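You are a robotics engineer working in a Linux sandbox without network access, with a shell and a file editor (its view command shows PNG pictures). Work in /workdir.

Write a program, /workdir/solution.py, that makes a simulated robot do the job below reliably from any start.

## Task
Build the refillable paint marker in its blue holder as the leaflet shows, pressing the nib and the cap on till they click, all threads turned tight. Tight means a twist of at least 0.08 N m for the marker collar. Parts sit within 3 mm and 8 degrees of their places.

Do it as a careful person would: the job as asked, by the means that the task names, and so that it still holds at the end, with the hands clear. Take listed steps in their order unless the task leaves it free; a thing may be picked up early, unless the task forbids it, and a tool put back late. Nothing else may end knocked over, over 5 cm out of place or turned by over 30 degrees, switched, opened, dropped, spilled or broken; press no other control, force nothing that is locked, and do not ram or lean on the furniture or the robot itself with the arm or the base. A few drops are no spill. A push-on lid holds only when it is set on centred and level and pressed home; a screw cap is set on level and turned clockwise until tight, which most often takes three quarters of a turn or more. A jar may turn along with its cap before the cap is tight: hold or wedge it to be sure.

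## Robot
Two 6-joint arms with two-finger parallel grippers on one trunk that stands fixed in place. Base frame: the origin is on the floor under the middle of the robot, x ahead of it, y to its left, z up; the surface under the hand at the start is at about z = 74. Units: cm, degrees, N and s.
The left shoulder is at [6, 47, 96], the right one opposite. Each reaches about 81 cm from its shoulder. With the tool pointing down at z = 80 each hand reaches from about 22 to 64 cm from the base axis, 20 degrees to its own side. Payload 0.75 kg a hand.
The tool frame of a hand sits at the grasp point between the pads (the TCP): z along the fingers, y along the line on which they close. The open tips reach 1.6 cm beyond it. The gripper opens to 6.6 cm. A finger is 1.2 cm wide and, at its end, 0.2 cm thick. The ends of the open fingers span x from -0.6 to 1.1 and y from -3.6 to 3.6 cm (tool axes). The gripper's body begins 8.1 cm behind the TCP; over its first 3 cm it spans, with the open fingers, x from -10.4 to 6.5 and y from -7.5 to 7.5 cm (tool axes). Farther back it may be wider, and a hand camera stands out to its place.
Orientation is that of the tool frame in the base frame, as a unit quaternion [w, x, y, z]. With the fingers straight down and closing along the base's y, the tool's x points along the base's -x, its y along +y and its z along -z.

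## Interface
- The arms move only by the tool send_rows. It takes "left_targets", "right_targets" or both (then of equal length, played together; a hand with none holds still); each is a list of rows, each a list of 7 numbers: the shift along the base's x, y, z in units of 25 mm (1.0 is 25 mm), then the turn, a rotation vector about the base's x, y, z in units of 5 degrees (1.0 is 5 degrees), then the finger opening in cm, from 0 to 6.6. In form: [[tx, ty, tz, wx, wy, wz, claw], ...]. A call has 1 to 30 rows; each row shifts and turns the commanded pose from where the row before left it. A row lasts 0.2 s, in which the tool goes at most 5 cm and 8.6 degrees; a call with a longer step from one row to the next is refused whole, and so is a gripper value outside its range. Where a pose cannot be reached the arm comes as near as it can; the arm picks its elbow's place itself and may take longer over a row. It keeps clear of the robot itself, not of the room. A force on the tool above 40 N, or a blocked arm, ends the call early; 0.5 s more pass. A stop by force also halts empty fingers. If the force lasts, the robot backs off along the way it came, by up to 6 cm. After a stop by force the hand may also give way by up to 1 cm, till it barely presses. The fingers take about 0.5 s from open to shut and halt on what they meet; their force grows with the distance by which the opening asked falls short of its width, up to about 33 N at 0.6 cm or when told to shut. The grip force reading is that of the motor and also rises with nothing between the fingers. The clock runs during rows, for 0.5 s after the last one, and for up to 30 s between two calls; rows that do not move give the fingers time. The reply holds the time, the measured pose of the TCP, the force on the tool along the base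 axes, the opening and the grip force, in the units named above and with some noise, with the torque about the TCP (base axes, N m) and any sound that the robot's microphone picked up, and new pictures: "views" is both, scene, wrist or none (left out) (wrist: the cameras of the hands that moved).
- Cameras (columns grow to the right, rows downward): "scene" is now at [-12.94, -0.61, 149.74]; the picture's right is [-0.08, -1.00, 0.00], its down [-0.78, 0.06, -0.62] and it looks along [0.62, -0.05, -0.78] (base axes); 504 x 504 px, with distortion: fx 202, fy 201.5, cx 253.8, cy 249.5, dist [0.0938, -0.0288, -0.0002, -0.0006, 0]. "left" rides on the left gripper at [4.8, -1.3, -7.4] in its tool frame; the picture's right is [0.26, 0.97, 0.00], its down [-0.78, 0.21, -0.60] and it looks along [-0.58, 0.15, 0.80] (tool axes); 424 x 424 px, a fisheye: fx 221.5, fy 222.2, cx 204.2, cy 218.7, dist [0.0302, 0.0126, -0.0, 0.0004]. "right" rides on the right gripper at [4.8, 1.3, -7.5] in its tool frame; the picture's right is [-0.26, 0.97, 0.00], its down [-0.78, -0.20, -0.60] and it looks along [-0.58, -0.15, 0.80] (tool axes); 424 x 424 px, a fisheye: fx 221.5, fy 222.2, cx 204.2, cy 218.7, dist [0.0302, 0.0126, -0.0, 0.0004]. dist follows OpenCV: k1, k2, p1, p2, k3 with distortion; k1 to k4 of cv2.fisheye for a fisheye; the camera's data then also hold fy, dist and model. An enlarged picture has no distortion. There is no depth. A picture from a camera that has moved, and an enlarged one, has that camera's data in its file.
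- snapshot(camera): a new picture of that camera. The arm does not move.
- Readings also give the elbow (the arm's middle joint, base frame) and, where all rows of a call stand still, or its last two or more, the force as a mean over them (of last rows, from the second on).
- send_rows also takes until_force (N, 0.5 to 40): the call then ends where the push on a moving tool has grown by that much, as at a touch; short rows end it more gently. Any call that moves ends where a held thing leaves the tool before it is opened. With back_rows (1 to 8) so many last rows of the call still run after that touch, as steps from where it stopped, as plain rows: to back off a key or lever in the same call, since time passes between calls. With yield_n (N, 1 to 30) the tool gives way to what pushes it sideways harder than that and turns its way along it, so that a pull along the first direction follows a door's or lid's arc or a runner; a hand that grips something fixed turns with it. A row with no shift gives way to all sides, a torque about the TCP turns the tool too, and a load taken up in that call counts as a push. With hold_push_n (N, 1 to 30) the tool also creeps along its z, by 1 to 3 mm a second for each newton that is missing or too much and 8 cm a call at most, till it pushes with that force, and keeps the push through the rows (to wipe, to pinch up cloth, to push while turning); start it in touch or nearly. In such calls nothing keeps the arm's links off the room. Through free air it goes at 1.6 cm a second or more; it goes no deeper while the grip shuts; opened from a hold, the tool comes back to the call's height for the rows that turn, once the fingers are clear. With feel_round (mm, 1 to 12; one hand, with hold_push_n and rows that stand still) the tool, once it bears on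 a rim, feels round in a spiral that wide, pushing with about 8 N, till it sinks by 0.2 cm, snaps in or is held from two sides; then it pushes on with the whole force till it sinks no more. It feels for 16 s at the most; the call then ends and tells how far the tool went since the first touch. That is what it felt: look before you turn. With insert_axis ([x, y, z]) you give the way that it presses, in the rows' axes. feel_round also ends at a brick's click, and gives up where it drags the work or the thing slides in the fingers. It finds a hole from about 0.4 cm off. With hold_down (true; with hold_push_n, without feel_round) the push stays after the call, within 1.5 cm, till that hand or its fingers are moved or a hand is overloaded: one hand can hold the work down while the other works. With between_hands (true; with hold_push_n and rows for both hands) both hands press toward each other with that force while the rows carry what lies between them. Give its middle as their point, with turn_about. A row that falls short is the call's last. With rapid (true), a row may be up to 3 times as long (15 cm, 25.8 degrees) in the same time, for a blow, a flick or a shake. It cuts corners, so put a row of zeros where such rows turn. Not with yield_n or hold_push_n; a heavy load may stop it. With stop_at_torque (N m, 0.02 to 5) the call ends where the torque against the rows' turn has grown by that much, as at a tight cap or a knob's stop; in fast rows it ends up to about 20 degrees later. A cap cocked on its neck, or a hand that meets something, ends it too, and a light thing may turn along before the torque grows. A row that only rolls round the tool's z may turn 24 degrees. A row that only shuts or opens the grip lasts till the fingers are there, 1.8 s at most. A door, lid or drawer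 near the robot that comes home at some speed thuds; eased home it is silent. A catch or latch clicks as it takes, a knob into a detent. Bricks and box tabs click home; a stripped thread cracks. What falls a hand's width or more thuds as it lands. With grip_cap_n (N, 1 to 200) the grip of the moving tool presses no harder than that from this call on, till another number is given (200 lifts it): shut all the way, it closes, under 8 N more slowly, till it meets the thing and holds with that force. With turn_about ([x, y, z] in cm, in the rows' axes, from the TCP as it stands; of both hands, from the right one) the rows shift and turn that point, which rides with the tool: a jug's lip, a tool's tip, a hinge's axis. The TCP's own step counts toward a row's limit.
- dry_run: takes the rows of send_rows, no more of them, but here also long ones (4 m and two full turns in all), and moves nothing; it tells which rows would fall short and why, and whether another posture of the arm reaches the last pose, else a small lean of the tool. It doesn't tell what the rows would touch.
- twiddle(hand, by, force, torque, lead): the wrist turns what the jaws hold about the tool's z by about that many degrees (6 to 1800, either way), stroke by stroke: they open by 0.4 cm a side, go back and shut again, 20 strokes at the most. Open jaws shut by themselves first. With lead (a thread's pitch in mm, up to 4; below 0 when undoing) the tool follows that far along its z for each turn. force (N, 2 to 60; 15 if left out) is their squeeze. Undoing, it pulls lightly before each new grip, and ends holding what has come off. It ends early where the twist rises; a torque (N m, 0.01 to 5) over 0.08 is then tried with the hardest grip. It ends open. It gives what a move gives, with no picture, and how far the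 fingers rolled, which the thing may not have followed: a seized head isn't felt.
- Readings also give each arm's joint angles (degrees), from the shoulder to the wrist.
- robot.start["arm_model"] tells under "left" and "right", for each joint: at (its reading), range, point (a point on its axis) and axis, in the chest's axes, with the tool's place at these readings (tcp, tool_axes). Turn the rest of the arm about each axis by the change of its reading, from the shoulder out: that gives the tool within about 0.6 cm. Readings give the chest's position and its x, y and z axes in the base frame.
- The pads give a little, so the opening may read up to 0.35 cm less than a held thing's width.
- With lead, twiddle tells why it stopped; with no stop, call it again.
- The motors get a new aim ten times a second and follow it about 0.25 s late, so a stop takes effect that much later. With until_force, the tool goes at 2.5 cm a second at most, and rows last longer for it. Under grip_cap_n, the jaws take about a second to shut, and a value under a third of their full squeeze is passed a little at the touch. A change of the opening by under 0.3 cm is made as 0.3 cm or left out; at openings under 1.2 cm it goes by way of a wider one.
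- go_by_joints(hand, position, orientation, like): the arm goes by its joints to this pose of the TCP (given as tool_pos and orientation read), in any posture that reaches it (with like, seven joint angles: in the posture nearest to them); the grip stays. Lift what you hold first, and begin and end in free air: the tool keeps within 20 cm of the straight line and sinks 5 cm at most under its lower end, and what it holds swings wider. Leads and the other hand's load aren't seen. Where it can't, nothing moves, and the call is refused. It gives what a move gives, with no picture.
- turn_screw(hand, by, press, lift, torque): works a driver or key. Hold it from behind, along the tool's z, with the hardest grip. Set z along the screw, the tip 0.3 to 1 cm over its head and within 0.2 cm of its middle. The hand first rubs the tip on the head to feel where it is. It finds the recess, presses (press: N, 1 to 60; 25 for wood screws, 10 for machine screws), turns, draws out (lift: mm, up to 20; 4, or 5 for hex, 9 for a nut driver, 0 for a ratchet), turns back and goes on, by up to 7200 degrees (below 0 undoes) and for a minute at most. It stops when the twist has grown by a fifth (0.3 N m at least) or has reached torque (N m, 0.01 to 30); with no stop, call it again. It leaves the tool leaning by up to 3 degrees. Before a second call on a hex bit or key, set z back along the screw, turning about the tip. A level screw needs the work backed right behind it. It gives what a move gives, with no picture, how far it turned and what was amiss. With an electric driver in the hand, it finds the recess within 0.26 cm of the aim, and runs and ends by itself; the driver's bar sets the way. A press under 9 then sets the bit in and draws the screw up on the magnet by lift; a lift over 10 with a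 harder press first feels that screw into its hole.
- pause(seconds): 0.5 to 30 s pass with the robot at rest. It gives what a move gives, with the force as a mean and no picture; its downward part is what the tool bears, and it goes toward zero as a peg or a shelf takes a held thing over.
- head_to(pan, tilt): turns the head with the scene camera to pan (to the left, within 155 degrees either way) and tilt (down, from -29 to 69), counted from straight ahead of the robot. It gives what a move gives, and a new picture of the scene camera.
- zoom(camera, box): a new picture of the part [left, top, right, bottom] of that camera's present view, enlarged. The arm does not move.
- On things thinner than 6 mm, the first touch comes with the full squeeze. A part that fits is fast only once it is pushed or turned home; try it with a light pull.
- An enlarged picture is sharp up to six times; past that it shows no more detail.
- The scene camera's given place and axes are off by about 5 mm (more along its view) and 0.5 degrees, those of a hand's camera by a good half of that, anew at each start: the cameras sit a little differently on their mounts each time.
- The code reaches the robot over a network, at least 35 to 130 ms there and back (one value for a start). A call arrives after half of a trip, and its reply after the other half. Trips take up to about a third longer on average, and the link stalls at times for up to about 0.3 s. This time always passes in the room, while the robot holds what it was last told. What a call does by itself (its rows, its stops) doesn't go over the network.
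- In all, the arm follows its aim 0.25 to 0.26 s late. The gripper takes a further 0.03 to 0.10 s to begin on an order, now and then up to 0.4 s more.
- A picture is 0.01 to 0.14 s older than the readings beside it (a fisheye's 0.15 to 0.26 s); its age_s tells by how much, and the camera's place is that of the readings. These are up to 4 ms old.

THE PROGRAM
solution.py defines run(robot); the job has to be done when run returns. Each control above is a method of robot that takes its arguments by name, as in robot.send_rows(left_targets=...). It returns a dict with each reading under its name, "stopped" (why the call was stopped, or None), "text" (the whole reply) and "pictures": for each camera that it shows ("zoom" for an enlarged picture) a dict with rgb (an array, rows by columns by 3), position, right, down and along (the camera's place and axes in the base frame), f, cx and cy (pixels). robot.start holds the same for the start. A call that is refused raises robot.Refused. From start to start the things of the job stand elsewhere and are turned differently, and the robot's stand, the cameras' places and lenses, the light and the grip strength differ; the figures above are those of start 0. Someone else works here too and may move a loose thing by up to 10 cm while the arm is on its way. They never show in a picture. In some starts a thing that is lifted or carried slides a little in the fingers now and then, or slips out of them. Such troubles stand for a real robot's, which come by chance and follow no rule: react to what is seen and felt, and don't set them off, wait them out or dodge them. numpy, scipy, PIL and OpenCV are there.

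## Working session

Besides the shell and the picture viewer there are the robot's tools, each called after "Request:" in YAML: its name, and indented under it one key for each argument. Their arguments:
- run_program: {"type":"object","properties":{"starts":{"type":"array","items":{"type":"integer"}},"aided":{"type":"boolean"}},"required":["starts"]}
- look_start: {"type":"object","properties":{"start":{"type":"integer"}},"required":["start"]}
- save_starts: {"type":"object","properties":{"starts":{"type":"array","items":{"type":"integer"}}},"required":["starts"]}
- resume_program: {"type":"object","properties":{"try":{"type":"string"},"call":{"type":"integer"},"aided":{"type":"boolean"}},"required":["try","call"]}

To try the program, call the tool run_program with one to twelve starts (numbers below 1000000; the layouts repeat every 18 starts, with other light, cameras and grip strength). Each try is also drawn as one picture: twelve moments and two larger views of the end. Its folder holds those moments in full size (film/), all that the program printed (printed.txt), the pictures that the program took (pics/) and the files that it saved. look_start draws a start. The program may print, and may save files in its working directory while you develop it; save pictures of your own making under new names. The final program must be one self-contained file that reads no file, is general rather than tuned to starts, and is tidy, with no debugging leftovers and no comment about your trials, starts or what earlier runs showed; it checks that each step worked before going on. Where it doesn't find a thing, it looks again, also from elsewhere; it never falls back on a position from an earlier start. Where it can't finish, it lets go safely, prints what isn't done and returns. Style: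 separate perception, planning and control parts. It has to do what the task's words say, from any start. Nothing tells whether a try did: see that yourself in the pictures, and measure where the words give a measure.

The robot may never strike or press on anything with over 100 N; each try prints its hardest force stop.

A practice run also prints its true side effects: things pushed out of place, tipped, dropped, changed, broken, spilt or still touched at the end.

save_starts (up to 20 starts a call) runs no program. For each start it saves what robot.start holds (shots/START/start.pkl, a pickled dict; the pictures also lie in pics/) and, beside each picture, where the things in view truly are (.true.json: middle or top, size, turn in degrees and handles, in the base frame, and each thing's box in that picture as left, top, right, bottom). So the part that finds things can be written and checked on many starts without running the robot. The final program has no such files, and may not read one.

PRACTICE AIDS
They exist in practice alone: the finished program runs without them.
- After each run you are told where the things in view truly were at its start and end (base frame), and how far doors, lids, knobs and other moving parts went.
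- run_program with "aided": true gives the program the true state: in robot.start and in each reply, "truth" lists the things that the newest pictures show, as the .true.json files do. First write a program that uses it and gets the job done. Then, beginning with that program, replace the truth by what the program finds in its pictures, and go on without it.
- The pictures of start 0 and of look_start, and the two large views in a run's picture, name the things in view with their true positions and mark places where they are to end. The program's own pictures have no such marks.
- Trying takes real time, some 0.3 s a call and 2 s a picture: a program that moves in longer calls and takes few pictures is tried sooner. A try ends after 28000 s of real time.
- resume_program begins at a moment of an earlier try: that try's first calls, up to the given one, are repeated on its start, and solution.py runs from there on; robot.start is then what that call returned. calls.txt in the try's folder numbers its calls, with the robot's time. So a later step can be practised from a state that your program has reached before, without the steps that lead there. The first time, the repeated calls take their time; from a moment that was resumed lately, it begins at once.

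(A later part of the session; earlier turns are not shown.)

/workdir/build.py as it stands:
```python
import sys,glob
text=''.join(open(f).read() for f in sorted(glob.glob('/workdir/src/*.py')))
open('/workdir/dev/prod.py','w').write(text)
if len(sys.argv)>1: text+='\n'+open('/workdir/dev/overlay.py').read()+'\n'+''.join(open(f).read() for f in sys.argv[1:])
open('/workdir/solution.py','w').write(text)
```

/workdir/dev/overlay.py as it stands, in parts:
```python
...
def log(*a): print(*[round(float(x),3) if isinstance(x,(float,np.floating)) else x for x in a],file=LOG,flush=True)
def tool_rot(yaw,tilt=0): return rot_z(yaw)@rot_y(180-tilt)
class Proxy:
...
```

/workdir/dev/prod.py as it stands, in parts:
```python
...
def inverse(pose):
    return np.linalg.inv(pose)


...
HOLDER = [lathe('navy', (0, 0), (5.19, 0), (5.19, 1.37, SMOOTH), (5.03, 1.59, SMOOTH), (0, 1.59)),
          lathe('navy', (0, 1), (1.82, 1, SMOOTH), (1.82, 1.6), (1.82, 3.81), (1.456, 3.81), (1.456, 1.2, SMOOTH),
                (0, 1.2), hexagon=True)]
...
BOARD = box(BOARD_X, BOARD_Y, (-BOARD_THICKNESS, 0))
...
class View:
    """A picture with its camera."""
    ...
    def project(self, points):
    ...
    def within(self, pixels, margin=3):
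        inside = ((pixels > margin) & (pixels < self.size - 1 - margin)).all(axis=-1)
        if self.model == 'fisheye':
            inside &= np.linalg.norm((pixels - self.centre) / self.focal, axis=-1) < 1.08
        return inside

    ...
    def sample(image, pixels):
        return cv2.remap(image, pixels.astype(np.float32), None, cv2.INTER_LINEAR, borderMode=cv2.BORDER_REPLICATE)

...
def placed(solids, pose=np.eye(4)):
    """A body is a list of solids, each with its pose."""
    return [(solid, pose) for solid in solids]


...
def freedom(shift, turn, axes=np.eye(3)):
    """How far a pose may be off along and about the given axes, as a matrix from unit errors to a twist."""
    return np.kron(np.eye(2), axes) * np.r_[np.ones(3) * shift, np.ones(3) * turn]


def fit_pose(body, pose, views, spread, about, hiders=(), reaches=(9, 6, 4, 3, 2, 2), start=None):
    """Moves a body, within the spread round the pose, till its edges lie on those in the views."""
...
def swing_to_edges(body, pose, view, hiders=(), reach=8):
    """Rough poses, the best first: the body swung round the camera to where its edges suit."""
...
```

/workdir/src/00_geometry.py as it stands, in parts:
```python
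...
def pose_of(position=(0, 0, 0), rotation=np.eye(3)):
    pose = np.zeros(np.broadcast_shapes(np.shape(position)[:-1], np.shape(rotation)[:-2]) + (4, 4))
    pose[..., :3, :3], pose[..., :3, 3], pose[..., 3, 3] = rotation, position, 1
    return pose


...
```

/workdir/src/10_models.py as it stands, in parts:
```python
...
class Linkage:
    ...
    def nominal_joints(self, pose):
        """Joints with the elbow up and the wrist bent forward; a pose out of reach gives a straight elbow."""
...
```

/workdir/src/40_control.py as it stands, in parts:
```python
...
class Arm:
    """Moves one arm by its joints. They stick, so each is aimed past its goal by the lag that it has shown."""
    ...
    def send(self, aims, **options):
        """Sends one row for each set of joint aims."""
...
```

Request:
run_program:
  starts: [7]
  aided: true

```text
start 7: the program ran to its end; ended at 63 s after 62 calls; force stops 0; side effects: none; picture: runs/010_start7/film.png
truly, at the start (base frame, cm): marker barrel middle [32.6, -5.2, 80.1], turned -84.0 degrees; mixing ball middle [27.5, 21.5, 76.8], turned 90.0 degrees; marker valve middle [30.6, 14.4, 77.2], turned 96.0 degrees; foam ring middle [46.6, 17.5, 75.6], turned -2.0 degrees; marker collar middle [27.2, -2.4, 77.4], turned -33.0 degrees; felt nib middle [35.4, 15.1, 76.8], turned 17.0 degrees; broad marker cap middle [44.0, -4.4, 78.0], turned 9.0 degrees; marker holder middle [39.5, 7.5, 77.1], turned -90.0 degrees; marker parts board middle [34.5, 7.5, 75.8], turned -90.0 degrees; marker leaflet middle [67.8, 12.0, 87.3], turned -75.0 degrees
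truly, at the end (base frame, cm): marker barrel middle [32.6, -5.2, 80.1], turned -84.0 degrees; mixing ball middle [27.5, 21.5, 76.8], turned 90.0 degrees; marker valve middle [30.6, 14.4, 77.2], turned 96.0 degrees; foam ring middle [46.6, 17.5, 75.6], turned -2.0 degrees; marker collar middle [27.2, -2.4, 77.4], turned -33.0 degrees; felt nib middle [35.4, 15.1, 76.8], turned 17.0 degrees; broad marker cap middle [44.0, -4.4, 78.0], turned 9.0 degrees; marker holder middle [39.5, 7.5, 77.1], turned -90.0 degrees; marker parts board middle [34.5, 7.5, 75.8], turned -90.0 degrees; marker leaflet middle [67.8, 12.0, 87.3], turned -75.0 degrees
[ 0.04  0.08 -0.17  0.75  0.46  0.54] [0.02 0.04 0.04 0.15 0.18 0.23] 0.046
  res [ 0.03 -0.01 -0.06  0.15  0.11  0.18] [-0.5   0.52 -0.11  0.54 -1.82 -2.01 -0.51  0.25  0.12 -0.02  0.04 -0.55 -0.04  0.04 -0.02 -0.    0.04 -0.08 -0.02]
look 0.815 [-0.11 -0.   -0.05  0.39  0.23 -0.03] [0.05 0.04 0.11 0.24 0.26 0.19] 0.053
  res [-0.07  0.   -0.02  0.28  0.14 -0.01] [-0.61  0.54 -0.12  0.57 -1.72 -2.12 -0.4   0.22  0.04 -0.01  0.02 -0.75  0.15  0.04 -0.02 -0.02  0.02 -0.03 -0.02]
settle [5.83 1.   1.98 1.93 1.51] sag [-0.32 -0.43 -0.56  1.11 -0.12 -1.02] play [0.17 0.59 0.28 0.24 0.02 0.37]
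settle [0.73 0.48 0.78 0.39 1.06] sag [-0.35 -0.36 -0.69  1.    0.28 -0.97] play [0.19 0.62 0.3  0.13 0.13 0.27]
settle [3.53 3.52 2.93 1.86 1.27] sag [-0.38 -0.68 -0.68  0.88 -0.29 -1.  ] play [0.19 0.74 0.15 0.15 0.16 0.12]
settle [3.3  2.75 0.7  1.64 2.26] sag [-0.27 -0.3  -0.65  1.09  0.09 -0.93] play [0.16 0.78 0.33 0.18 0.17 0.22]
settle [1.67 2.04 0.65 1.72 2.56] sag [-0.21 -0.29 -0.71  1.07  0.28 -0.72] play [0.04 0.63 0.14 0.09 0.17 0.02]
settle [3.13 0.99 1.3  2.04 2.12] sag [-0.26 -0.19 -1.05  0.97  0.31 -1.11] play [0.15 0.9  0.42 0.23 0.19 0.07]
settle [3.34 1.01 1.11 1.64 1.19] sag [-0.28 -0.36 -0.43  1.    0.14 -0.92] play [0.13 1.   0.8  0.1  0.33 0.18]
settle [1.29 2.27 3.48 2.69 3.39] sag [-0.17 -0.42 -0.27  1.03 -0.22 -0.88] play [0.16 0.88 0.57 0.14 0.02 0.11]
creep [ 0.38 -0.9  -0.17 -1.93 -1.75 -1.53]
creep [ 0.48 -1.   -0.27 -1.93 -1.75 -1.53]
down [-1.21  1.68 -2.19  2.07  1.18 -0.96] [ 1.  1.  1.  1. -1. -1.]
down [-0.48  1.38 -1.47  1.83  3.93  1.33] [ 1.  1. -1. -1. -1. -1.]
down [-0.14 -0.29  0.6   0.54 -0.48  2.61] [-1.  1.  1.  1. -1. -1.]
down [ 0.45 -1.31  0.75  0.63 -2.16 -3.45] [ 1.  1.  1. -1. -1.  1.]
down [-0.6   0.29 -0.09  0.92  1.65 -1.25] [ 1.  1.  1. -1. -1. -1.]
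down [ 0.31  1.16 -0.86  0.11  0.78  0.78] [ 1.  1.  1.  1. -1. -1.]
down [-0.97 -0.69  0.79 -2.32 -4.47 -1.59] [-1.  1.  1.  1. -1. -1.]
down [-1.37 -0.84 -0.72 -2.58  4.39 -3.43] [ 1.  1. -1. -1. -1.  1.]
clock: 59.1
left_tool_pos: [40.59, 10.25, 85.1]
left_orientation: [0.108, 0.414, 0.902, -0.054]
left_wrist_force: [3.3, -4.4, -2.9]
left_moment: [-0.07, -0.11, -0.02]
left_gripper_width: 6.6
left_grip
gbj lag [-0.05 -2.01  0.12  0.02 -0.24 -0.19] sag [-0.27 -0.29 -0.86  1.43  0.09 -1.44]
lag [ 0.02 -1.72 -0.19  0.38 -0.05 -0.21]
lag [-0.01 -0.38 -0.71 -0.53 -0.45  0.24]
```

```bash
cd /workdir; head -12 runs/010_start7/log.txt | cut -c1-200; cat > dev/e2.py <<'E'
def run(robot):
    robot=Proxy(robot)
    A=Arm(robot,'left'); D=[]
    T=pose_of([39.5,7.5,92],tool_rot(-50,15)); x,y,z,w=Rotation.from_matrix(T[:3,:3]).as_quat()
    A.reply=robot.go_by_joints(hand='left',position=T[:3,3].tolist(),orientation=[w,x,y,z],like=list(A.reply['left_joint angles']))
    A.aim=q0=A.links.nominal_joints(T)
    def note(tag): D.append((tag,A.aim-q0,A.joints-q0,A.reply)); log(tag,A.aim-q0,A.joints-q0,np.array(A.reply['left_tool_pos']),A.reply['clock'])
    note('gbj')
    for k in range(3): A.reply=robot.pause(seconds=.5); note('pause')
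    for k in range(4): A.send([A.aim]); note('zero')
    d=np.array([.1,.4,-.3,.15,.2,.1])
    for s,n in ((1,8),(-1,12),(1,10)):
        for k in range(n): A.send([A.aim+s*d]); note('step')
        A.reply=robot.pause(seconds=1); note('pause'); A.send([A.aim]); note('zero')
    for k in range(8): A.send([A.aim+d/4]); note('fine')
    for k in range(3): A.send([A.aim+d]*1+[A.aim+d]*3); note('still')
    pickle.dump(D,open('D.pkl','wb'))
E
python3 build.py dev/e2.py
```

```text
mount [ 0.27  0.05 -0.64  0.01 -0.02 -0.23]
look 0.821 [-0.38 -0.38  0.38 -1.86 -1.53  1.09] [0.03 0.03 0.07 0.35 0.3  0.19] 0.342
  res [-0.01  0.   -0.   -0.01 -0.02  0.01] [-0.36 -0.71  0.25  0.19 -1.83 -1.48 -0.53  0.21 -0.3   0.   -0.01 -0.08  0.03  0.   -0.    0.   -0.02 -0.04 -0.01]
look 0.87 [ 0.08 -0.2   0.03  0.37  0.07  0.27] [0.03 0.02 0.04 0.1  0.26 0.16] 0.067
  res [ 0.02 -0.07  0.01  0.09  0.06  0.02] [ 0.1  -0.09 -1.02  0.08 -1.12 -0.97 -0.98  0.15 -0.34 -0.01  0.02 -0.03  0.03  0.03 -0.02 -0.   -0.09 -0.06 -0.01]
look 0.835 [ 0.04  0.08 -0.17  0.75  0.46  0.54] [0.02 0.04 0.04 0.15 0.18 0.23] 0.046
  res [ 0.03 -0.01 -0.06  0.15  0.11  0.18] [-0.5   0.52 -0.11  0.54 -1.82 -2.01 -0.51  0.25  0.12 -0.02  0.04 -0.55 -0.04  0.04 -0.02 -0.    0.04 -0.08 -0.02]
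look 0.815 [-0.11 -0.   -0.05  0.39  0.23 -0.03] [0.05 0.04 0.11 0.24 0.26 0.19] 0.053
  res [-0.07  0.   -0.02  0.28  0.14 -0.01] [-0.61  0.54 -0.12  0.57 -1.72 -2.12 -0.4   0.22  0.04 -0.01  0.02 -0.75  0.15  0.04 -0.02 -0.02  0.02 -0.03 -0.02]
settle [5.83 1.   1.98 1.93 1.51] sag [-0.32 -0.43 -0.56  1.11 -0.12 -1.02] play [0.17 0.59 0.28 0.24 0.02 0.37]
settle [0.73 0.48 0.78 0.39 1.06] sag [-0.35 -0.36 -0.69  1.    0.28 -0.97] play [0.19 0.62 0.3  0.13 0.13 0.27]
settle [3.53 3.52 2.93 1.86 1.27] sag [-0.38 -0.68 -0.68  0.88 -0.29 -1.  ] play [0.19 0.74 0.15 0.15 0.16 0.12]
```

Request:
run_program:
  starts: [7]

```text
start 7: the program ran to its end; ended at 50 s after 55 calls; force stops 0; side effects: none; picture: runs/011_start7/film.png
truly, at the start (base frame, cm): marker barrel middle [32.6, -5.2, 80.1], turned -84.0 degrees; mixing ball middle [27.5, 21.5, 76.8], turned 90.0 degrees; marker valve middle [30.6, 14.4, 77.2], turned 96.0 degrees; foam ring middle [46.6, 17.5, 75.6], turned -2.0 degrees; marker collar middle [27.2, -2.4, 77.4], turned -33.0 degrees; felt nib middle [35.4, 15.1, 76.8], turned 17.0 degrees; broad marker cap middle [44.0, -4.4, 78.0], turned 9.0 degrees; marker holder middle [39.5, 7.5, 77.1], turned -90.0 degrees; marker parts board middle [34.5, 7.5, 75.8], turned -90.0 degrees; marker leaflet middle [67.8, 12.0, 87.3], turned -75.0 degrees
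truly, at the end (base frame, cm): marker barrel middle [32.6, -5.2, 80.1], turned -84.0 degrees; mixing ball middle [27.5, 21.5, 76.8], turned 90.0 degrees; marker valve middle [30.6, 14.4, 77.2], turned 96.0 degrees; foam ring middle [46.6, 17.5, 75.6], turned -2.0 degrees; marker collar middle [27.2, -2.4, 77.4], turned -33.0 degrees; felt nib middle [35.4, 15.1, 76.8], turned 17.0 degrees; broad marker cap middle [44.0, -4.4, 78.0], turned 9.0 degrees; marker holder middle [39.5, 7.5, 77.1], turned -90.0 degrees; marker parts board middle [34.5, 7.5, 75.8], turned -90.0 degrees; marker leaflet middle [67.8, 12.0, 87.3], turned -75.0 degrees
```

```bash
cd /workdir; python3 - <<'E'
import pickle,numpy as np
np.set_printoptions(precision=2,suppress=True,linewidth=220,formatter={'float':'{:6.2f}'.format})
D=pickle.load(open('runs/011_start7/D.pkl','rb')); p0=np.array(D[0][3]['left_tool_pos'])
for t,a,q,r in D: print(f'{t:6}{a[1]:5.1f}',q,'lag',a-q,np.array(r['left_tool_pos'])-p0)
E
```

```text
gbj     0.0 [ -0.07   0.19   0.08  -0.05   0.24  -0.23] lag [  0.07  -0.19  -0.08   0.05  -0.24   0.23] [  0.00   0.00   0.00]
pause   0.0 [ -0.07   0.22   0.12  -0.05   0.18  -0.23] lag [  0.07  -0.22  -0.12   0.05  -0.18   0.23] [  0.00   0.00  -0.04]
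pause   0.0 [ -0.08   0.28   0.26  -0.11   0.08  -0.20] lag [  0.08  -0.28  -0.26   0.11  -0.08   0.20] [ -0.04   0.02  -0.17]
pause   0.0 [ -0.08   0.27   0.33  -0.11   0.01  -0.20] lag [  0.08  -0.27  -0.33   0.11  -0.01   0.20] [ -0.05   0.03  -0.20]
zero    0.0 [ -0.08   0.28   0.34  -0.11  -0.00  -0.20] lag [  0.08  -0.28  -0.34   0.11   0.00   0.20] [ -0.05   0.03  -0.21]
zero    0.0 [ -0.09   0.26   0.40   0.02   0.00  -0.27] lag [  0.09  -0.26  -0.40  -0.02  -0.00   0.27] [ -0.05   0.07  -0.23]
zero    0.0 [ -0.09   0.27   0.42   0.02  -0.03  -0.27] lag [  0.09  -0.27  -0.42  -0.02   0.03   0.27] [ -0.05   0.07  -0.25]
zero    0.0 [ -0.09   0.28   0.43   0.02  -0.05  -0.27] lag [  0.09  -0.28  -0.43  -0.02   0.05   0.27] [ -0.05   0.07  -0.26]
step    0.4 [ -0.05   0.74   0.37   0.08   0.22  -0.15] lag [  0.15  -0.34  -0.67   0.07  -0.02   0.25] [ -0.07   0.18  -0.66]
step    0.8 [  0.07   1.00   0.25   0.25   0.28  -0.27] lag [  0.13  -0.20  -0.85   0.05   0.12   0.47] [  0.06   0.27  -0.83]
step    1.2 [  0.19   1.59   0.00   0.35   0.39   0.33] lag [  0.11  -0.39  -0.90   0.10   0.21  -0.03] [  0.19   0.33  -1.23]
step    1.6 [  0.36   1.89  -0.30   0.48   0.60   0.54] lag [  0.04  -0.29  -0.90   0.12   0.20  -0.14] [  0.37   0.41  -1.34]
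step    2.0 [  0.56   2.46  -0.89   0.52   1.03   0.68] lag [ -0.06  -0.46  -0.61   0.23  -0.03  -0.18] [  0.58   0.46  -1.55]
step    2.4 [  0.53   2.67  -0.86   0.77   1.14   0.65] lag [  0.07  -0.27  -0.94   0.13   0.06  -0.05] [  0.57   0.55  -1.77]
step    2.8 [  0.60   3.08  -1.09   0.90   1.26   0.55] lag [  0.10  -0.28  -1.01   0.15   0.14   0.15] [  0.67   0.59  -2.01]
step    3.2 [  0.62   3.43  -1.31   1.20   1.38   0.54] lag [  0.18  -0.23  -1.09  -0.00   0.22   0.26] [  0.77   0.63  -2.21]
pause   3.2 [  0.66   3.37  -1.24   1.12   1.21   0.62] lag [  0.14  -0.17  -1.16   0.08   0.39   0.18] [  0.80   0.62  -2.19]
zero    3.2 [  0.66   3.40  -1.28   1.12   1.23   0.62] lag [  0.14  -0.20  -1.12   0.08   0.37   0.18] [  0.81   0.61  -2.19]
step    2.8 [  0.65   3.46  -1.41   1.19   1.44   0.58] lag [  0.05  -0.66  -0.69  -0.14  -0.04   0.12] [  0.81   0.63  -2.19]
step    2.4 [  0.69   3.43  -1.37   1.01   1.49   0.70] lag [ -0.09  -1.03  -0.43  -0.11  -0.29  -0.10] [  0.77   0.64  -2.19]
step    2.0 [  0.70   3.43  -1.40   0.75   1.18   0.82] lag [ -0.20  -1.43  -0.10   0.00  -0.18  -0.32] [  0.80   0.50  -2.15]
step    1.6 [  0.48   3.46  -1.44   0.80   1.18   0.58] lag [ -0.08  -1.86   0.24  -0.20  -0.38  -0.18] [  0.67   0.37  -2.16]
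step    1.2 [  0.45   3.05  -0.67   0.52   0.57   0.46] lag [ -0.15  -1.85  -0.23  -0.07   0.03  -0.16] [  0.49   0.41  -2.18]
step    0.8 [  0.45   2.95  -0.72   0.45   0.57   0.49] lag [ -0.25  -2.15   0.12  -0.15  -0.17  -0.29] [  0.50   0.37  -2.06]
step    0.4 [  0.40   2.39  -0.27   0.27   0.23   0.42] lag [ -0.30  -1.99  -0.03  -0.12  -0.03  -0.32] [  0.39   0.35  -1.78]
step    0.0 [  0.37   1.88   0.13  -0.16   0.05   0.58] lag [ -0.37  -1.88  -0.13   0.16  -0.05  -0.58] [  0.21   0.32  -1.53]
step   -0.4 [  0.14   1.67   0.12  -0.05   0.17   0.41] lag [ -0.24  -2.07   0.18  -0.10  -0.37  -0.51] [  0.07   0.22  -1.35]
step   -0.8 [  0.04   1.27   0.53  -0.33  -0.09   0.32] lag [ -0.24  -2.07   0.07   0.03  -0.31  -0.52] [ -0.12   0.17  -1.20]
step   -1.2 [ -0.14   0.77   0.95  -0.36  -0.33  -0.20] lag [ -0.16  -1.97  -0.05  -0.09  -0.27  -0.10] [ -0.31   0.13  -0.98]
step   -1.6 [ -0.21   0.41   1.18  -0.58  -0.55  -0.27] lag [ -0.19  -2.01   0.02  -0.02  -0.25  -0.13] [ -0.41   0.06  -0.77]
pause  -1.6 [ -0.22   0.22   1.39  -0.58  -0.57  -0.28] lag [ -0.18  -1.82  -0.19  -0.02  -0.23  -0.12] [ -0.47   0.12  -0.72]
zero   -1.6 [ -0.22   0.19   1.42  -0.58  -0.57  -0.28] lag [ -0.18  -1.79  -0.22  -0.02  -0.23  -0.12] [ -0.48   0.13  -0.71]
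step   -1.2 [ -0.21   0.17   1.44  -0.65  -0.72  -0.24] lag [ -0.09  -1.37  -0.54   0.20   0.12  -0.06] [ -0.46   0.09  -0.69]
step   -0.8 [ -0.29   0.19   1.43  -0.20  -0.70  -0.47] lag [  0.09  -0.99  -0.83  -0.10   0.30   0.27] [ -0.42   0.13  -0.70]
step   -0.4 [ -0.15   0.18   1.38  -0.32  -0.53  -0.18] lag [  0.05  -0.58  -1.08   0.17   0.33   0.08] [ -0.37   0.21  -0.68]
step    0.0 [ -0.10   0.21   1.16  -0.10  -0.23  -0.13] lag [  0.10  -0.21  -1.16   0.10   0.23   0.13] [ -0.28   0.27  -0.60]
step    0.4 [  0.09   0.75   0.67  -0.07   0.11   0.05] lag [  0.01  -0.35  -0.97   0.22   0.09   0.05] [ -0.09   0.32  -0.84]
step    0.8 [  0.05   0.91   0.71   0.28   0.06   0.06] lag [  0.15  -0.11  -1.31   0.02   0.34   0.14] [ -0.05   0.38  -1.00]
step    1.2 [  0.11   1.34   0.35   0.47   0.19  -0.07] lag [  0.19  -0.14  -1.25  -0.02   0.41   0.37] [  0.10   0.37  -1.19]
step    1.6 [  0.47   1.74   0.01   0.44   0.54   0.41] lag [ -0.07  -0.14  -1.21   0.16   0.26  -0.01] [  0.35   0.56  -1.38]
step    2.0 [  0.46   2.31  -0.55   0.63   0.98   0.42] lag [  0.04  -0.31  -0.95   0.12   0.02   0.08] [  0.44   0.53  -1.61]
step    2.4 [  0.42   2.73  -0.76   0.93   0.77   0.36] lag [  0.18  -0.33  -1.04  -0.03   0.43   0.24] [  0.57   0.46  -1.85]
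pause   2.4 [  0.43   2.79  -0.88   0.92   0.83   0.37] lag [  0.17  -0.39  -0.92  -0.02   0.37   0.23] [  0.60   0.44  -1.84]
zero    2.4 [  0.44   2.80  -0.90   0.92   0.84   0.38] lag [  0.16  -0.40  -0.90  -0.02   0.36   0.22] [  0.61   0.44  -1.84]
fine    2.5 [  0.44   2.80  -0.90   0.92   0.84   0.38] lag [  0.18  -0.30  -0.98   0.02   0.41   0.25] [  0.61   0.44  -1.84]
fine    2.6 [  0.50   2.96  -1.17   0.80   1.41   0.50] lag [  0.15  -0.36  -0.78   0.17  -0.11   0.15] [  0.58   0.51  -1.87]
fine    2.7 [  0.63   3.04  -1.24   0.90   1.44   0.58] lag [  0.04  -0.34  -0.78   0.12  -0.09   0.09] [  0.70   0.59  -1.91]
fine    2.8 [  0.62   3.06  -1.26   0.90   1.45   0.58] lag [  0.08  -0.26  -0.84   0.15  -0.05   0.12] [  0.70   0.58  -1.91]
fine    2.9 [  0.62   3.17  -1.28   1.13   1.46   0.58] lag [  0.10  -0.27  -0.90  -0.04  -0.01   0.14] [  0.75   0.63  -2.00]
fine    3.0 [  0.63   3.20  -1.27   1.13   1.42   0.59] lag [  0.12  -0.20  -0.98  -0.00   0.08   0.16] [  0.76   0.63  -2.03]
fine    3.1 [  0.63   3.23  -1.32   1.13   1.44   0.59] lag [  0.14  -0.13  -1.01   0.04   0.11   0.18] [  0.77   0.62  -2.03]
fine    3.2 [  0.59   3.44  -1.41   1.21   1.47   0.52] lag [  0.21  -0.24  -0.99  -0.01   0.13   0.28] [  0.77   0.60  -2.17]
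still   3.6 [  0.65   3.91  -1.78   1.38   1.57   0.50] lag [  0.25  -0.31  -0.92  -0.03   0.23   0.40] [  0.92   0.59  -2.39]
still   4.0 [  0.96   4.36  -2.26   1.34   2.11   0.78] lag [  0.04  -0.36  -0.74   0.16  -0.11   0.22] [  1.13   0.76  -2.57]
still   4.4 [  0.91   4.65  -2.22   1.69   1.91   0.83] lag [  0.19  -0.25  -1.08  -0.04   0.29   0.27] [  1.18   0.79  -2.84]
```

```bash
cd /workdir; cat > dev/e2.py <<'E'
def run(robot):
    robot=Proxy(robot)
    A=Arm(robot,'left'); D=[]
    T=pose_of([39.5,7.5,92],tool_rot(-50,15)); x,y,z,w=Rotation.from_matrix(T[:3,:3]).as_quat()
    A.reply=robot.go_by_joints(hand='left',position=T[:3,3].tolist(),orientation=[w,x,y,z],like=list(A.reply['left_joint angles']))
    A.aim=q0=A.links.nominal_joints(T)
    def note(tag): D.append((tag,A.aim-q0,A.joints-q0,A.reply))
    A.reply=robot.pause(seconds=3); note('pause')
    for k in range(3): A.send([A.aim]); note('zero')
    for k in range(6): A.send([A.aim+[0,1e-3,0,0,0,0]]); note('tiny')
    for k in range(6): A.send([A.aim+[0,.05*(-1)**k,0,0,0,0]]); note('small')
    for k in range(6): A.send([A.aim+[0,.3,0,0,0,0]]); note('J2')
    for k in range(12): A.send([A.aim+[.05,0,0,0,0,0]]); note('J1')
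    for k in range(10): A.send([A.aim+[0,0,0,0,.1,0]]); note('J5')
    for k in range(5): A.send(list(np.linspace(A.aim,A.aim+[0,.3,0,0,0,0],6)[1:])); note('J2x5')
    for k in range(5): A.send([A.aim+[0,.3,0,0,0,0]],until_force=20); note('J2uf')
    pickle.dump(D,open('D.pkl','wb'))
E
python3 build.py dev/e2.py; cat > tmp/showD.py <<'E'
import pickle,numpy as np,sys
np.set_printoptions(precision=2,suppress=True,linewidth=220,formatter={'float':'{:5.2f}'.format})
D=pickle.load(open(sys.argv[1]+'/D.pkl','rb')); p0=np.array(D[0][3]['left_tool_pos'])
for t,a,q,r in D: print(f'{t:5}',q,np.array(r['left_tool_pos'])-p0,*r['left_wrist_force'])
E
```

```text
(no output)
```

Request:
run_program:
  starts: [7]

```text
start 7: the program ran to its end; ended at 52 s after 55 calls; force stops 0; side effects: none; picture: runs/012_start7/film.png
truly, at the start (base frame, cm): marker barrel middle [32.6, -5.2, 80.1], turned -84.0 degrees; mixing ball middle [27.5, 21.5, 76.8], turned 90.0 degrees; marker valve middle [30.6, 14.4, 77.2], turned 96.0 degrees; foam ring middle [46.6, 17.5, 75.6], turned -2.0 degrees; marker collar middle [27.2, -2.4, 77.4], turned -33.0 degrees; felt nib middle [35.4, 15.1, 76.8], turned 17.0 degrees; broad marker cap middle [44.0, -4.4, 78.0], turned 9.0 degrees; marker holder middle [39.5, 7.5, 77.1], turned -90.0 degrees; marker parts board middle [34.5, 7.5, 75.8], turned -90.0 degrees; marker leaflet middle [67.8, 12.0, 87.3], turned -75.0 degrees
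truly, at the end (base frame, cm): marker barrel middle [32.6, -5.2, 80.1], turned -84.0 degrees; mixing ball middle [27.5, 21.5, 76.8], turned 90.0 degrees; marker valve middle [30.6, 14.4, 77.2], turned 96.0 degrees; foam ring middle [46.6, 17.5, 75.6], turned -2.0 degrees; marker collar middle [27.2, -2.4, 77.4], turned -33.0 degrees; felt nib middle [35.4, 15.1, 76.8], turned 17.0 degrees; broad marker cap middle [44.0, -4.4, 78.0], turned 9.0 degrees; marker holder middle [39.5, 7.5, 77.1], turned -90.0 degrees; marker parts board middle [34.5, 7.5, 75.8], turned -90.0 degrees; marker leaflet middle [67.8, 12.0, 87.3], turned -75.0 degrees
```

```bash
cd /workdir; python3 tmp/showD.py runs/012_start7
```

```text
pause [-0.15  0.48  0.01  0.08  0.31 -0.21] [ 0.00  0.00  0.00] 0.6 -1.0 1.8
zero  [-0.14  0.48  0.05  0.08  0.27 -0.20] [ 0.00  0.01 -0.02] 0.3 -0.1 1.6
zero  [-0.14  0.47  0.12  0.08  0.22 -0.20] [-0.01  0.02 -0.04] 0.3 -0.8 2.3
zero  [-0.15  0.52  0.07  0.08  0.22 -0.21] [ 0.00  0.00 -0.06] 0.1 -0.4 2.6
tiny  [-0.12  0.58 -0.00  0.02  0.33 -0.15] [ 0.00  0.01 -0.08] 0.3 0.0 1.6
tiny  [-0.13  0.58  0.04  0.02  0.29 -0.16] [-0.01  0.01 -0.10] -0.1 -0.5 1.3
tiny  [-0.12  0.57  0.07  0.02  0.27 -0.15] [-0.01  0.02 -0.11] 0.7 0.3 1.3
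tiny  [-0.09  0.53  0.18  0.01  0.20 -0.12] [-0.01  0.06 -0.13] 0.1 0.1 2.2
tiny  [-0.09  0.53  0.19  0.01  0.18 -0.12] [-0.01  0.06 -0.14] -0.9 0.6 0.5
tiny  [-0.06  0.60  0.10 -0.07  0.33  0.00] [-0.01  0.07 -0.16] -0.3 0.2 1.4
small [-0.07  0.60  0.14 -0.06  0.29 -0.01] [-0.02  0.07 -0.18] 0.9 -1.0 0.8
small [-0.07  0.62  0.17 -0.06  0.24 -0.01] [-0.02  0.07 -0.21] 1.6 -1.8 0.8
small [-0.06  0.62  0.21 -0.07  0.20  0.00] [-0.02  0.08 -0.23] 0.7 -0.3 1.5
small [-0.07  0.62  0.24 -0.06  0.18 -0.01] [-0.03  0.08 -0.24] -0.2 0.4 1.0
small [-0.06  0.61  0.28 -0.07  0.14  0.00] [-0.03  0.09 -0.26] 0.2 -0.3 1.4
small [-0.11  0.67  0.19  0.07  0.23 -0.10] [-0.02  0.08 -0.26] 0.0 -0.8 0.9
J2    [-0.09  0.64  0.27  0.01 -0.01 -0.11] [ 0.00  0.05 -0.27] -0.9 0.9 -0.2
J2    [-0.09  0.83  0.35  0.06 -0.09 -0.08] [ 0.00  0.08 -0.47] 0.0 -0.2 2.2
J2    [-0.08  1.41  0.34  0.03  0.20 -0.06] [-0.10  0.19 -1.01] -2.6 2.9 0.1
J2    [-0.03  1.52  0.42  0.01  0.02  0.11] [-0.06  0.21 -1.14] -1.6 1.5 0.4
J2    [-0.00  1.68  0.40 -0.07 -0.28  0.17] [ 0.00  0.14 -1.25] 0.0 -0.7 1.9
J2    [-0.03  2.15  0.30  0.03  0.01  0.10] [-0.06  0.21 -1.64] -0.8 1.7 -0.2
J1    [-0.03  2.17  0.34  0.03 -0.04  0.05] [-0.06  0.22 -1.68] -1.5 1.2 0.6
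J1    [-0.03  2.15  0.39  0.03 -0.07  0.05] [-0.07  0.23 -1.69] -1.8 0.9 1.2
J1    [-0.01  2.23  0.37 -0.03 -0.03  0.10] [-0.08  0.24 -1.75] -1.0 0.5 0.6
J1    [-0.01  2.21  0.43 -0.03 -0.06  0.09] [-0.09  0.25 -1.76] -1.1 0.0 0.2
J1    [ 0.10  2.22  0.43 -0.03 -0.08 -0.00] [-0.01  0.31 -1.77] -0.9 0.5 0.5
J1    [ 0.11  2.21  0.46 -0.03 -0.11  0.01] [-0.01  0.32 -1.78] -0.6 0.9 0.3
J1    [ 0.10  2.29  0.36  0.04  0.07 -0.03] [-0.01  0.34 -1.80] -0.9 1.9 -0.1
J1    [ 0.26  2.28  0.47  0.01 -0.03 -0.01] [ 0.08  0.45 -1.85] -0.8 0.6 0.9
J1    [ 0.32  2.34  0.37 -0.06  0.11  0.07] [ 0.10  0.47 -1.86] -0.5 1.4 0.6
J1    [ 0.43  2.32  0.37 -0.06  0.15  0.04] [ 0.17  0.54 -1.84] -0.7 0.4 0.9
J1    [ 0.44  2.31  0.40 -0.07  0.12  0.05] [ 0.17  0.55 -1.85] -0.4 -0.6 0.4
J1    [ 0.46  2.31  0.41 -0.07  0.10  0.07] [ 0.18  0.56 -1.86] -2.2 1.0 0.7
J5    [ 0.49  2.30  0.48 -0.08  0.05  0.10] [ 0.19  0.59 -1.88] 1.0 -1.9 1.3
J5    [ 0.47  2.33  0.48  0.05  0.07  0.02] [ 0.20  0.61 -1.91] 2.0 -1.8 1.5
J5    [ 0.48  2.32  0.51  0.05  0.04  0.03] [ 0.20  0.62 -1.92] 1.3 -0.7 0.6
J5    [ 0.49  2.32  0.54 -0.01  0.12  0.08] [ 0.17  0.65 -1.94] -1.9 1.2 0.1
J5    [ 0.50  2.31  0.58 -0.01  0.09  0.09] [ 0.17  0.66 -1.95] -1.2 1.5 0.5
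J5    [ 0.46  2.36  0.50  0.06  0.27  0.01] [ 0.14  0.67 -1.96] -0.9 0.3 -0.1
J5    [ 0.49  2.34  0.56  0.06  0.24  0.04] [ 0.15  0.70 -1.97] -0.1 -0.4 0.2
J5    [ 0.51  2.38  0.50 -0.00  0.37  0.09] [ 0.14  0.71 -1.98] -0.7 -0.4 0.0
J5    [ 0.51  2.29  0.73 -0.01  0.22  0.09] [ 0.10  0.76 -2.02] 2.0 -2.6 1.2
J5    [ 0.49  2.31  0.71  0.07  0.37  0.03] [ 0.07  0.79 -2.04] 0.6 -1.4 0.6
J2x5  [ 0.59  2.38  0.77 -0.16  0.91  0.19] [-0.06  0.98 -2.18] -3.5 4.1 0.0
J2x5  [ 0.60  2.71  0.59 -0.15  1.03  0.19] [-0.04  0.97 -2.37] -3.2 3.8 -0.5
J2x5  [ 0.59  3.07  0.56 -0.12  1.21  0.12] [-0.10  1.04 -2.69] -1.7 1.5 1.0
J2x5  [ 0.63  3.30  0.68 -0.08  1.00  0.30] [-0.08  1.09 -2.95] -4.1 3.3 -0.4
J2x5  [ 0.69  3.63  0.57 -0.13  1.14  0.38] [-0.07  1.14 -3.19] -1.7 2.5 0.9
J2uf  [ 0.70  3.87  0.51 -0.12  1.23  0.34] [-0.08  1.17 -3.37] -2.6 2.5 0.4
J2uf  [ 0.72  4.18  0.40 -0.23  1.24  0.41] [-0.08  1.15 -3.59] -2.3 2.4 1.1
J2uf  [ 0.70  4.63  0.56  0.16  1.29  0.32] [-0.12  1.34 -4.07] -4.8 5.1 -0.8
J2uf  [ 0.64  4.73  0.56  0.29  0.98  0.09] [-0.07  1.26 -4.14] -0.2 0.9 2.0
J2uf  [ 0.69  4.94  0.49  0.23  0.94  0.17] [-0.04  1.26 -4.29] -0.6 0.6 2.4
```

```bash
cd /workdir
cat > tmp/a.py <<'E'
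exec(open('/workdir/dev/prod.py').read()); exec(open('/workdir/dev/overlay.py').read())
import glob
ims=[]
R=pickle.load(open('/workdir/runs/007_start7/rec.pkl','rb'))
H=pose_of([39.5,7.5,75.2]); world=placed(HOLDER+[BOARD])
V=[]
for t,r in R:
    if len(t)==2 and t[1]=='full':
        v=View(r['pictures'][t[0]])
        f=max((fit_pose(world,s,[v],freedom(2,5),H[:3,3],(),(10,8,6,4,3,2,2)) for s in swing_to_edges(world,H,v)),key=lambda f:f.match)
        v.pose=inverse(f.pose)@v.pose; V.append(v)
def rect(v,c,z,half=3,n=240):
    g=(np.arange(n)+.5)/n*2*half-half; P=np.stack([*np.meshgrid(c[0]+g,c[1]+g),np.full((n,n),z)],-1)
    im=v.sample(v.rgb,v.project(P)); 
    for k in range(0,n,40): im[k,::3]=255; im[::3,k]=255
    return im
for c,z in (((-5,19),2.4),((-4,-19),1.6)):
    ok=[v for v in V if v.within(v.project(np.r_[c,z]),20)]
    ims+=[rect(v,c,z) for v in ok[:6]]
cv2.imwrite('/workdir/tmp/m.png',np.vstack([np.hstack(ims[:6]),np.hstack(ims[6:12])])[...,::-1])
E
python3 build.py; cd tmp; python3 a.py
```

```text
(no output)
```

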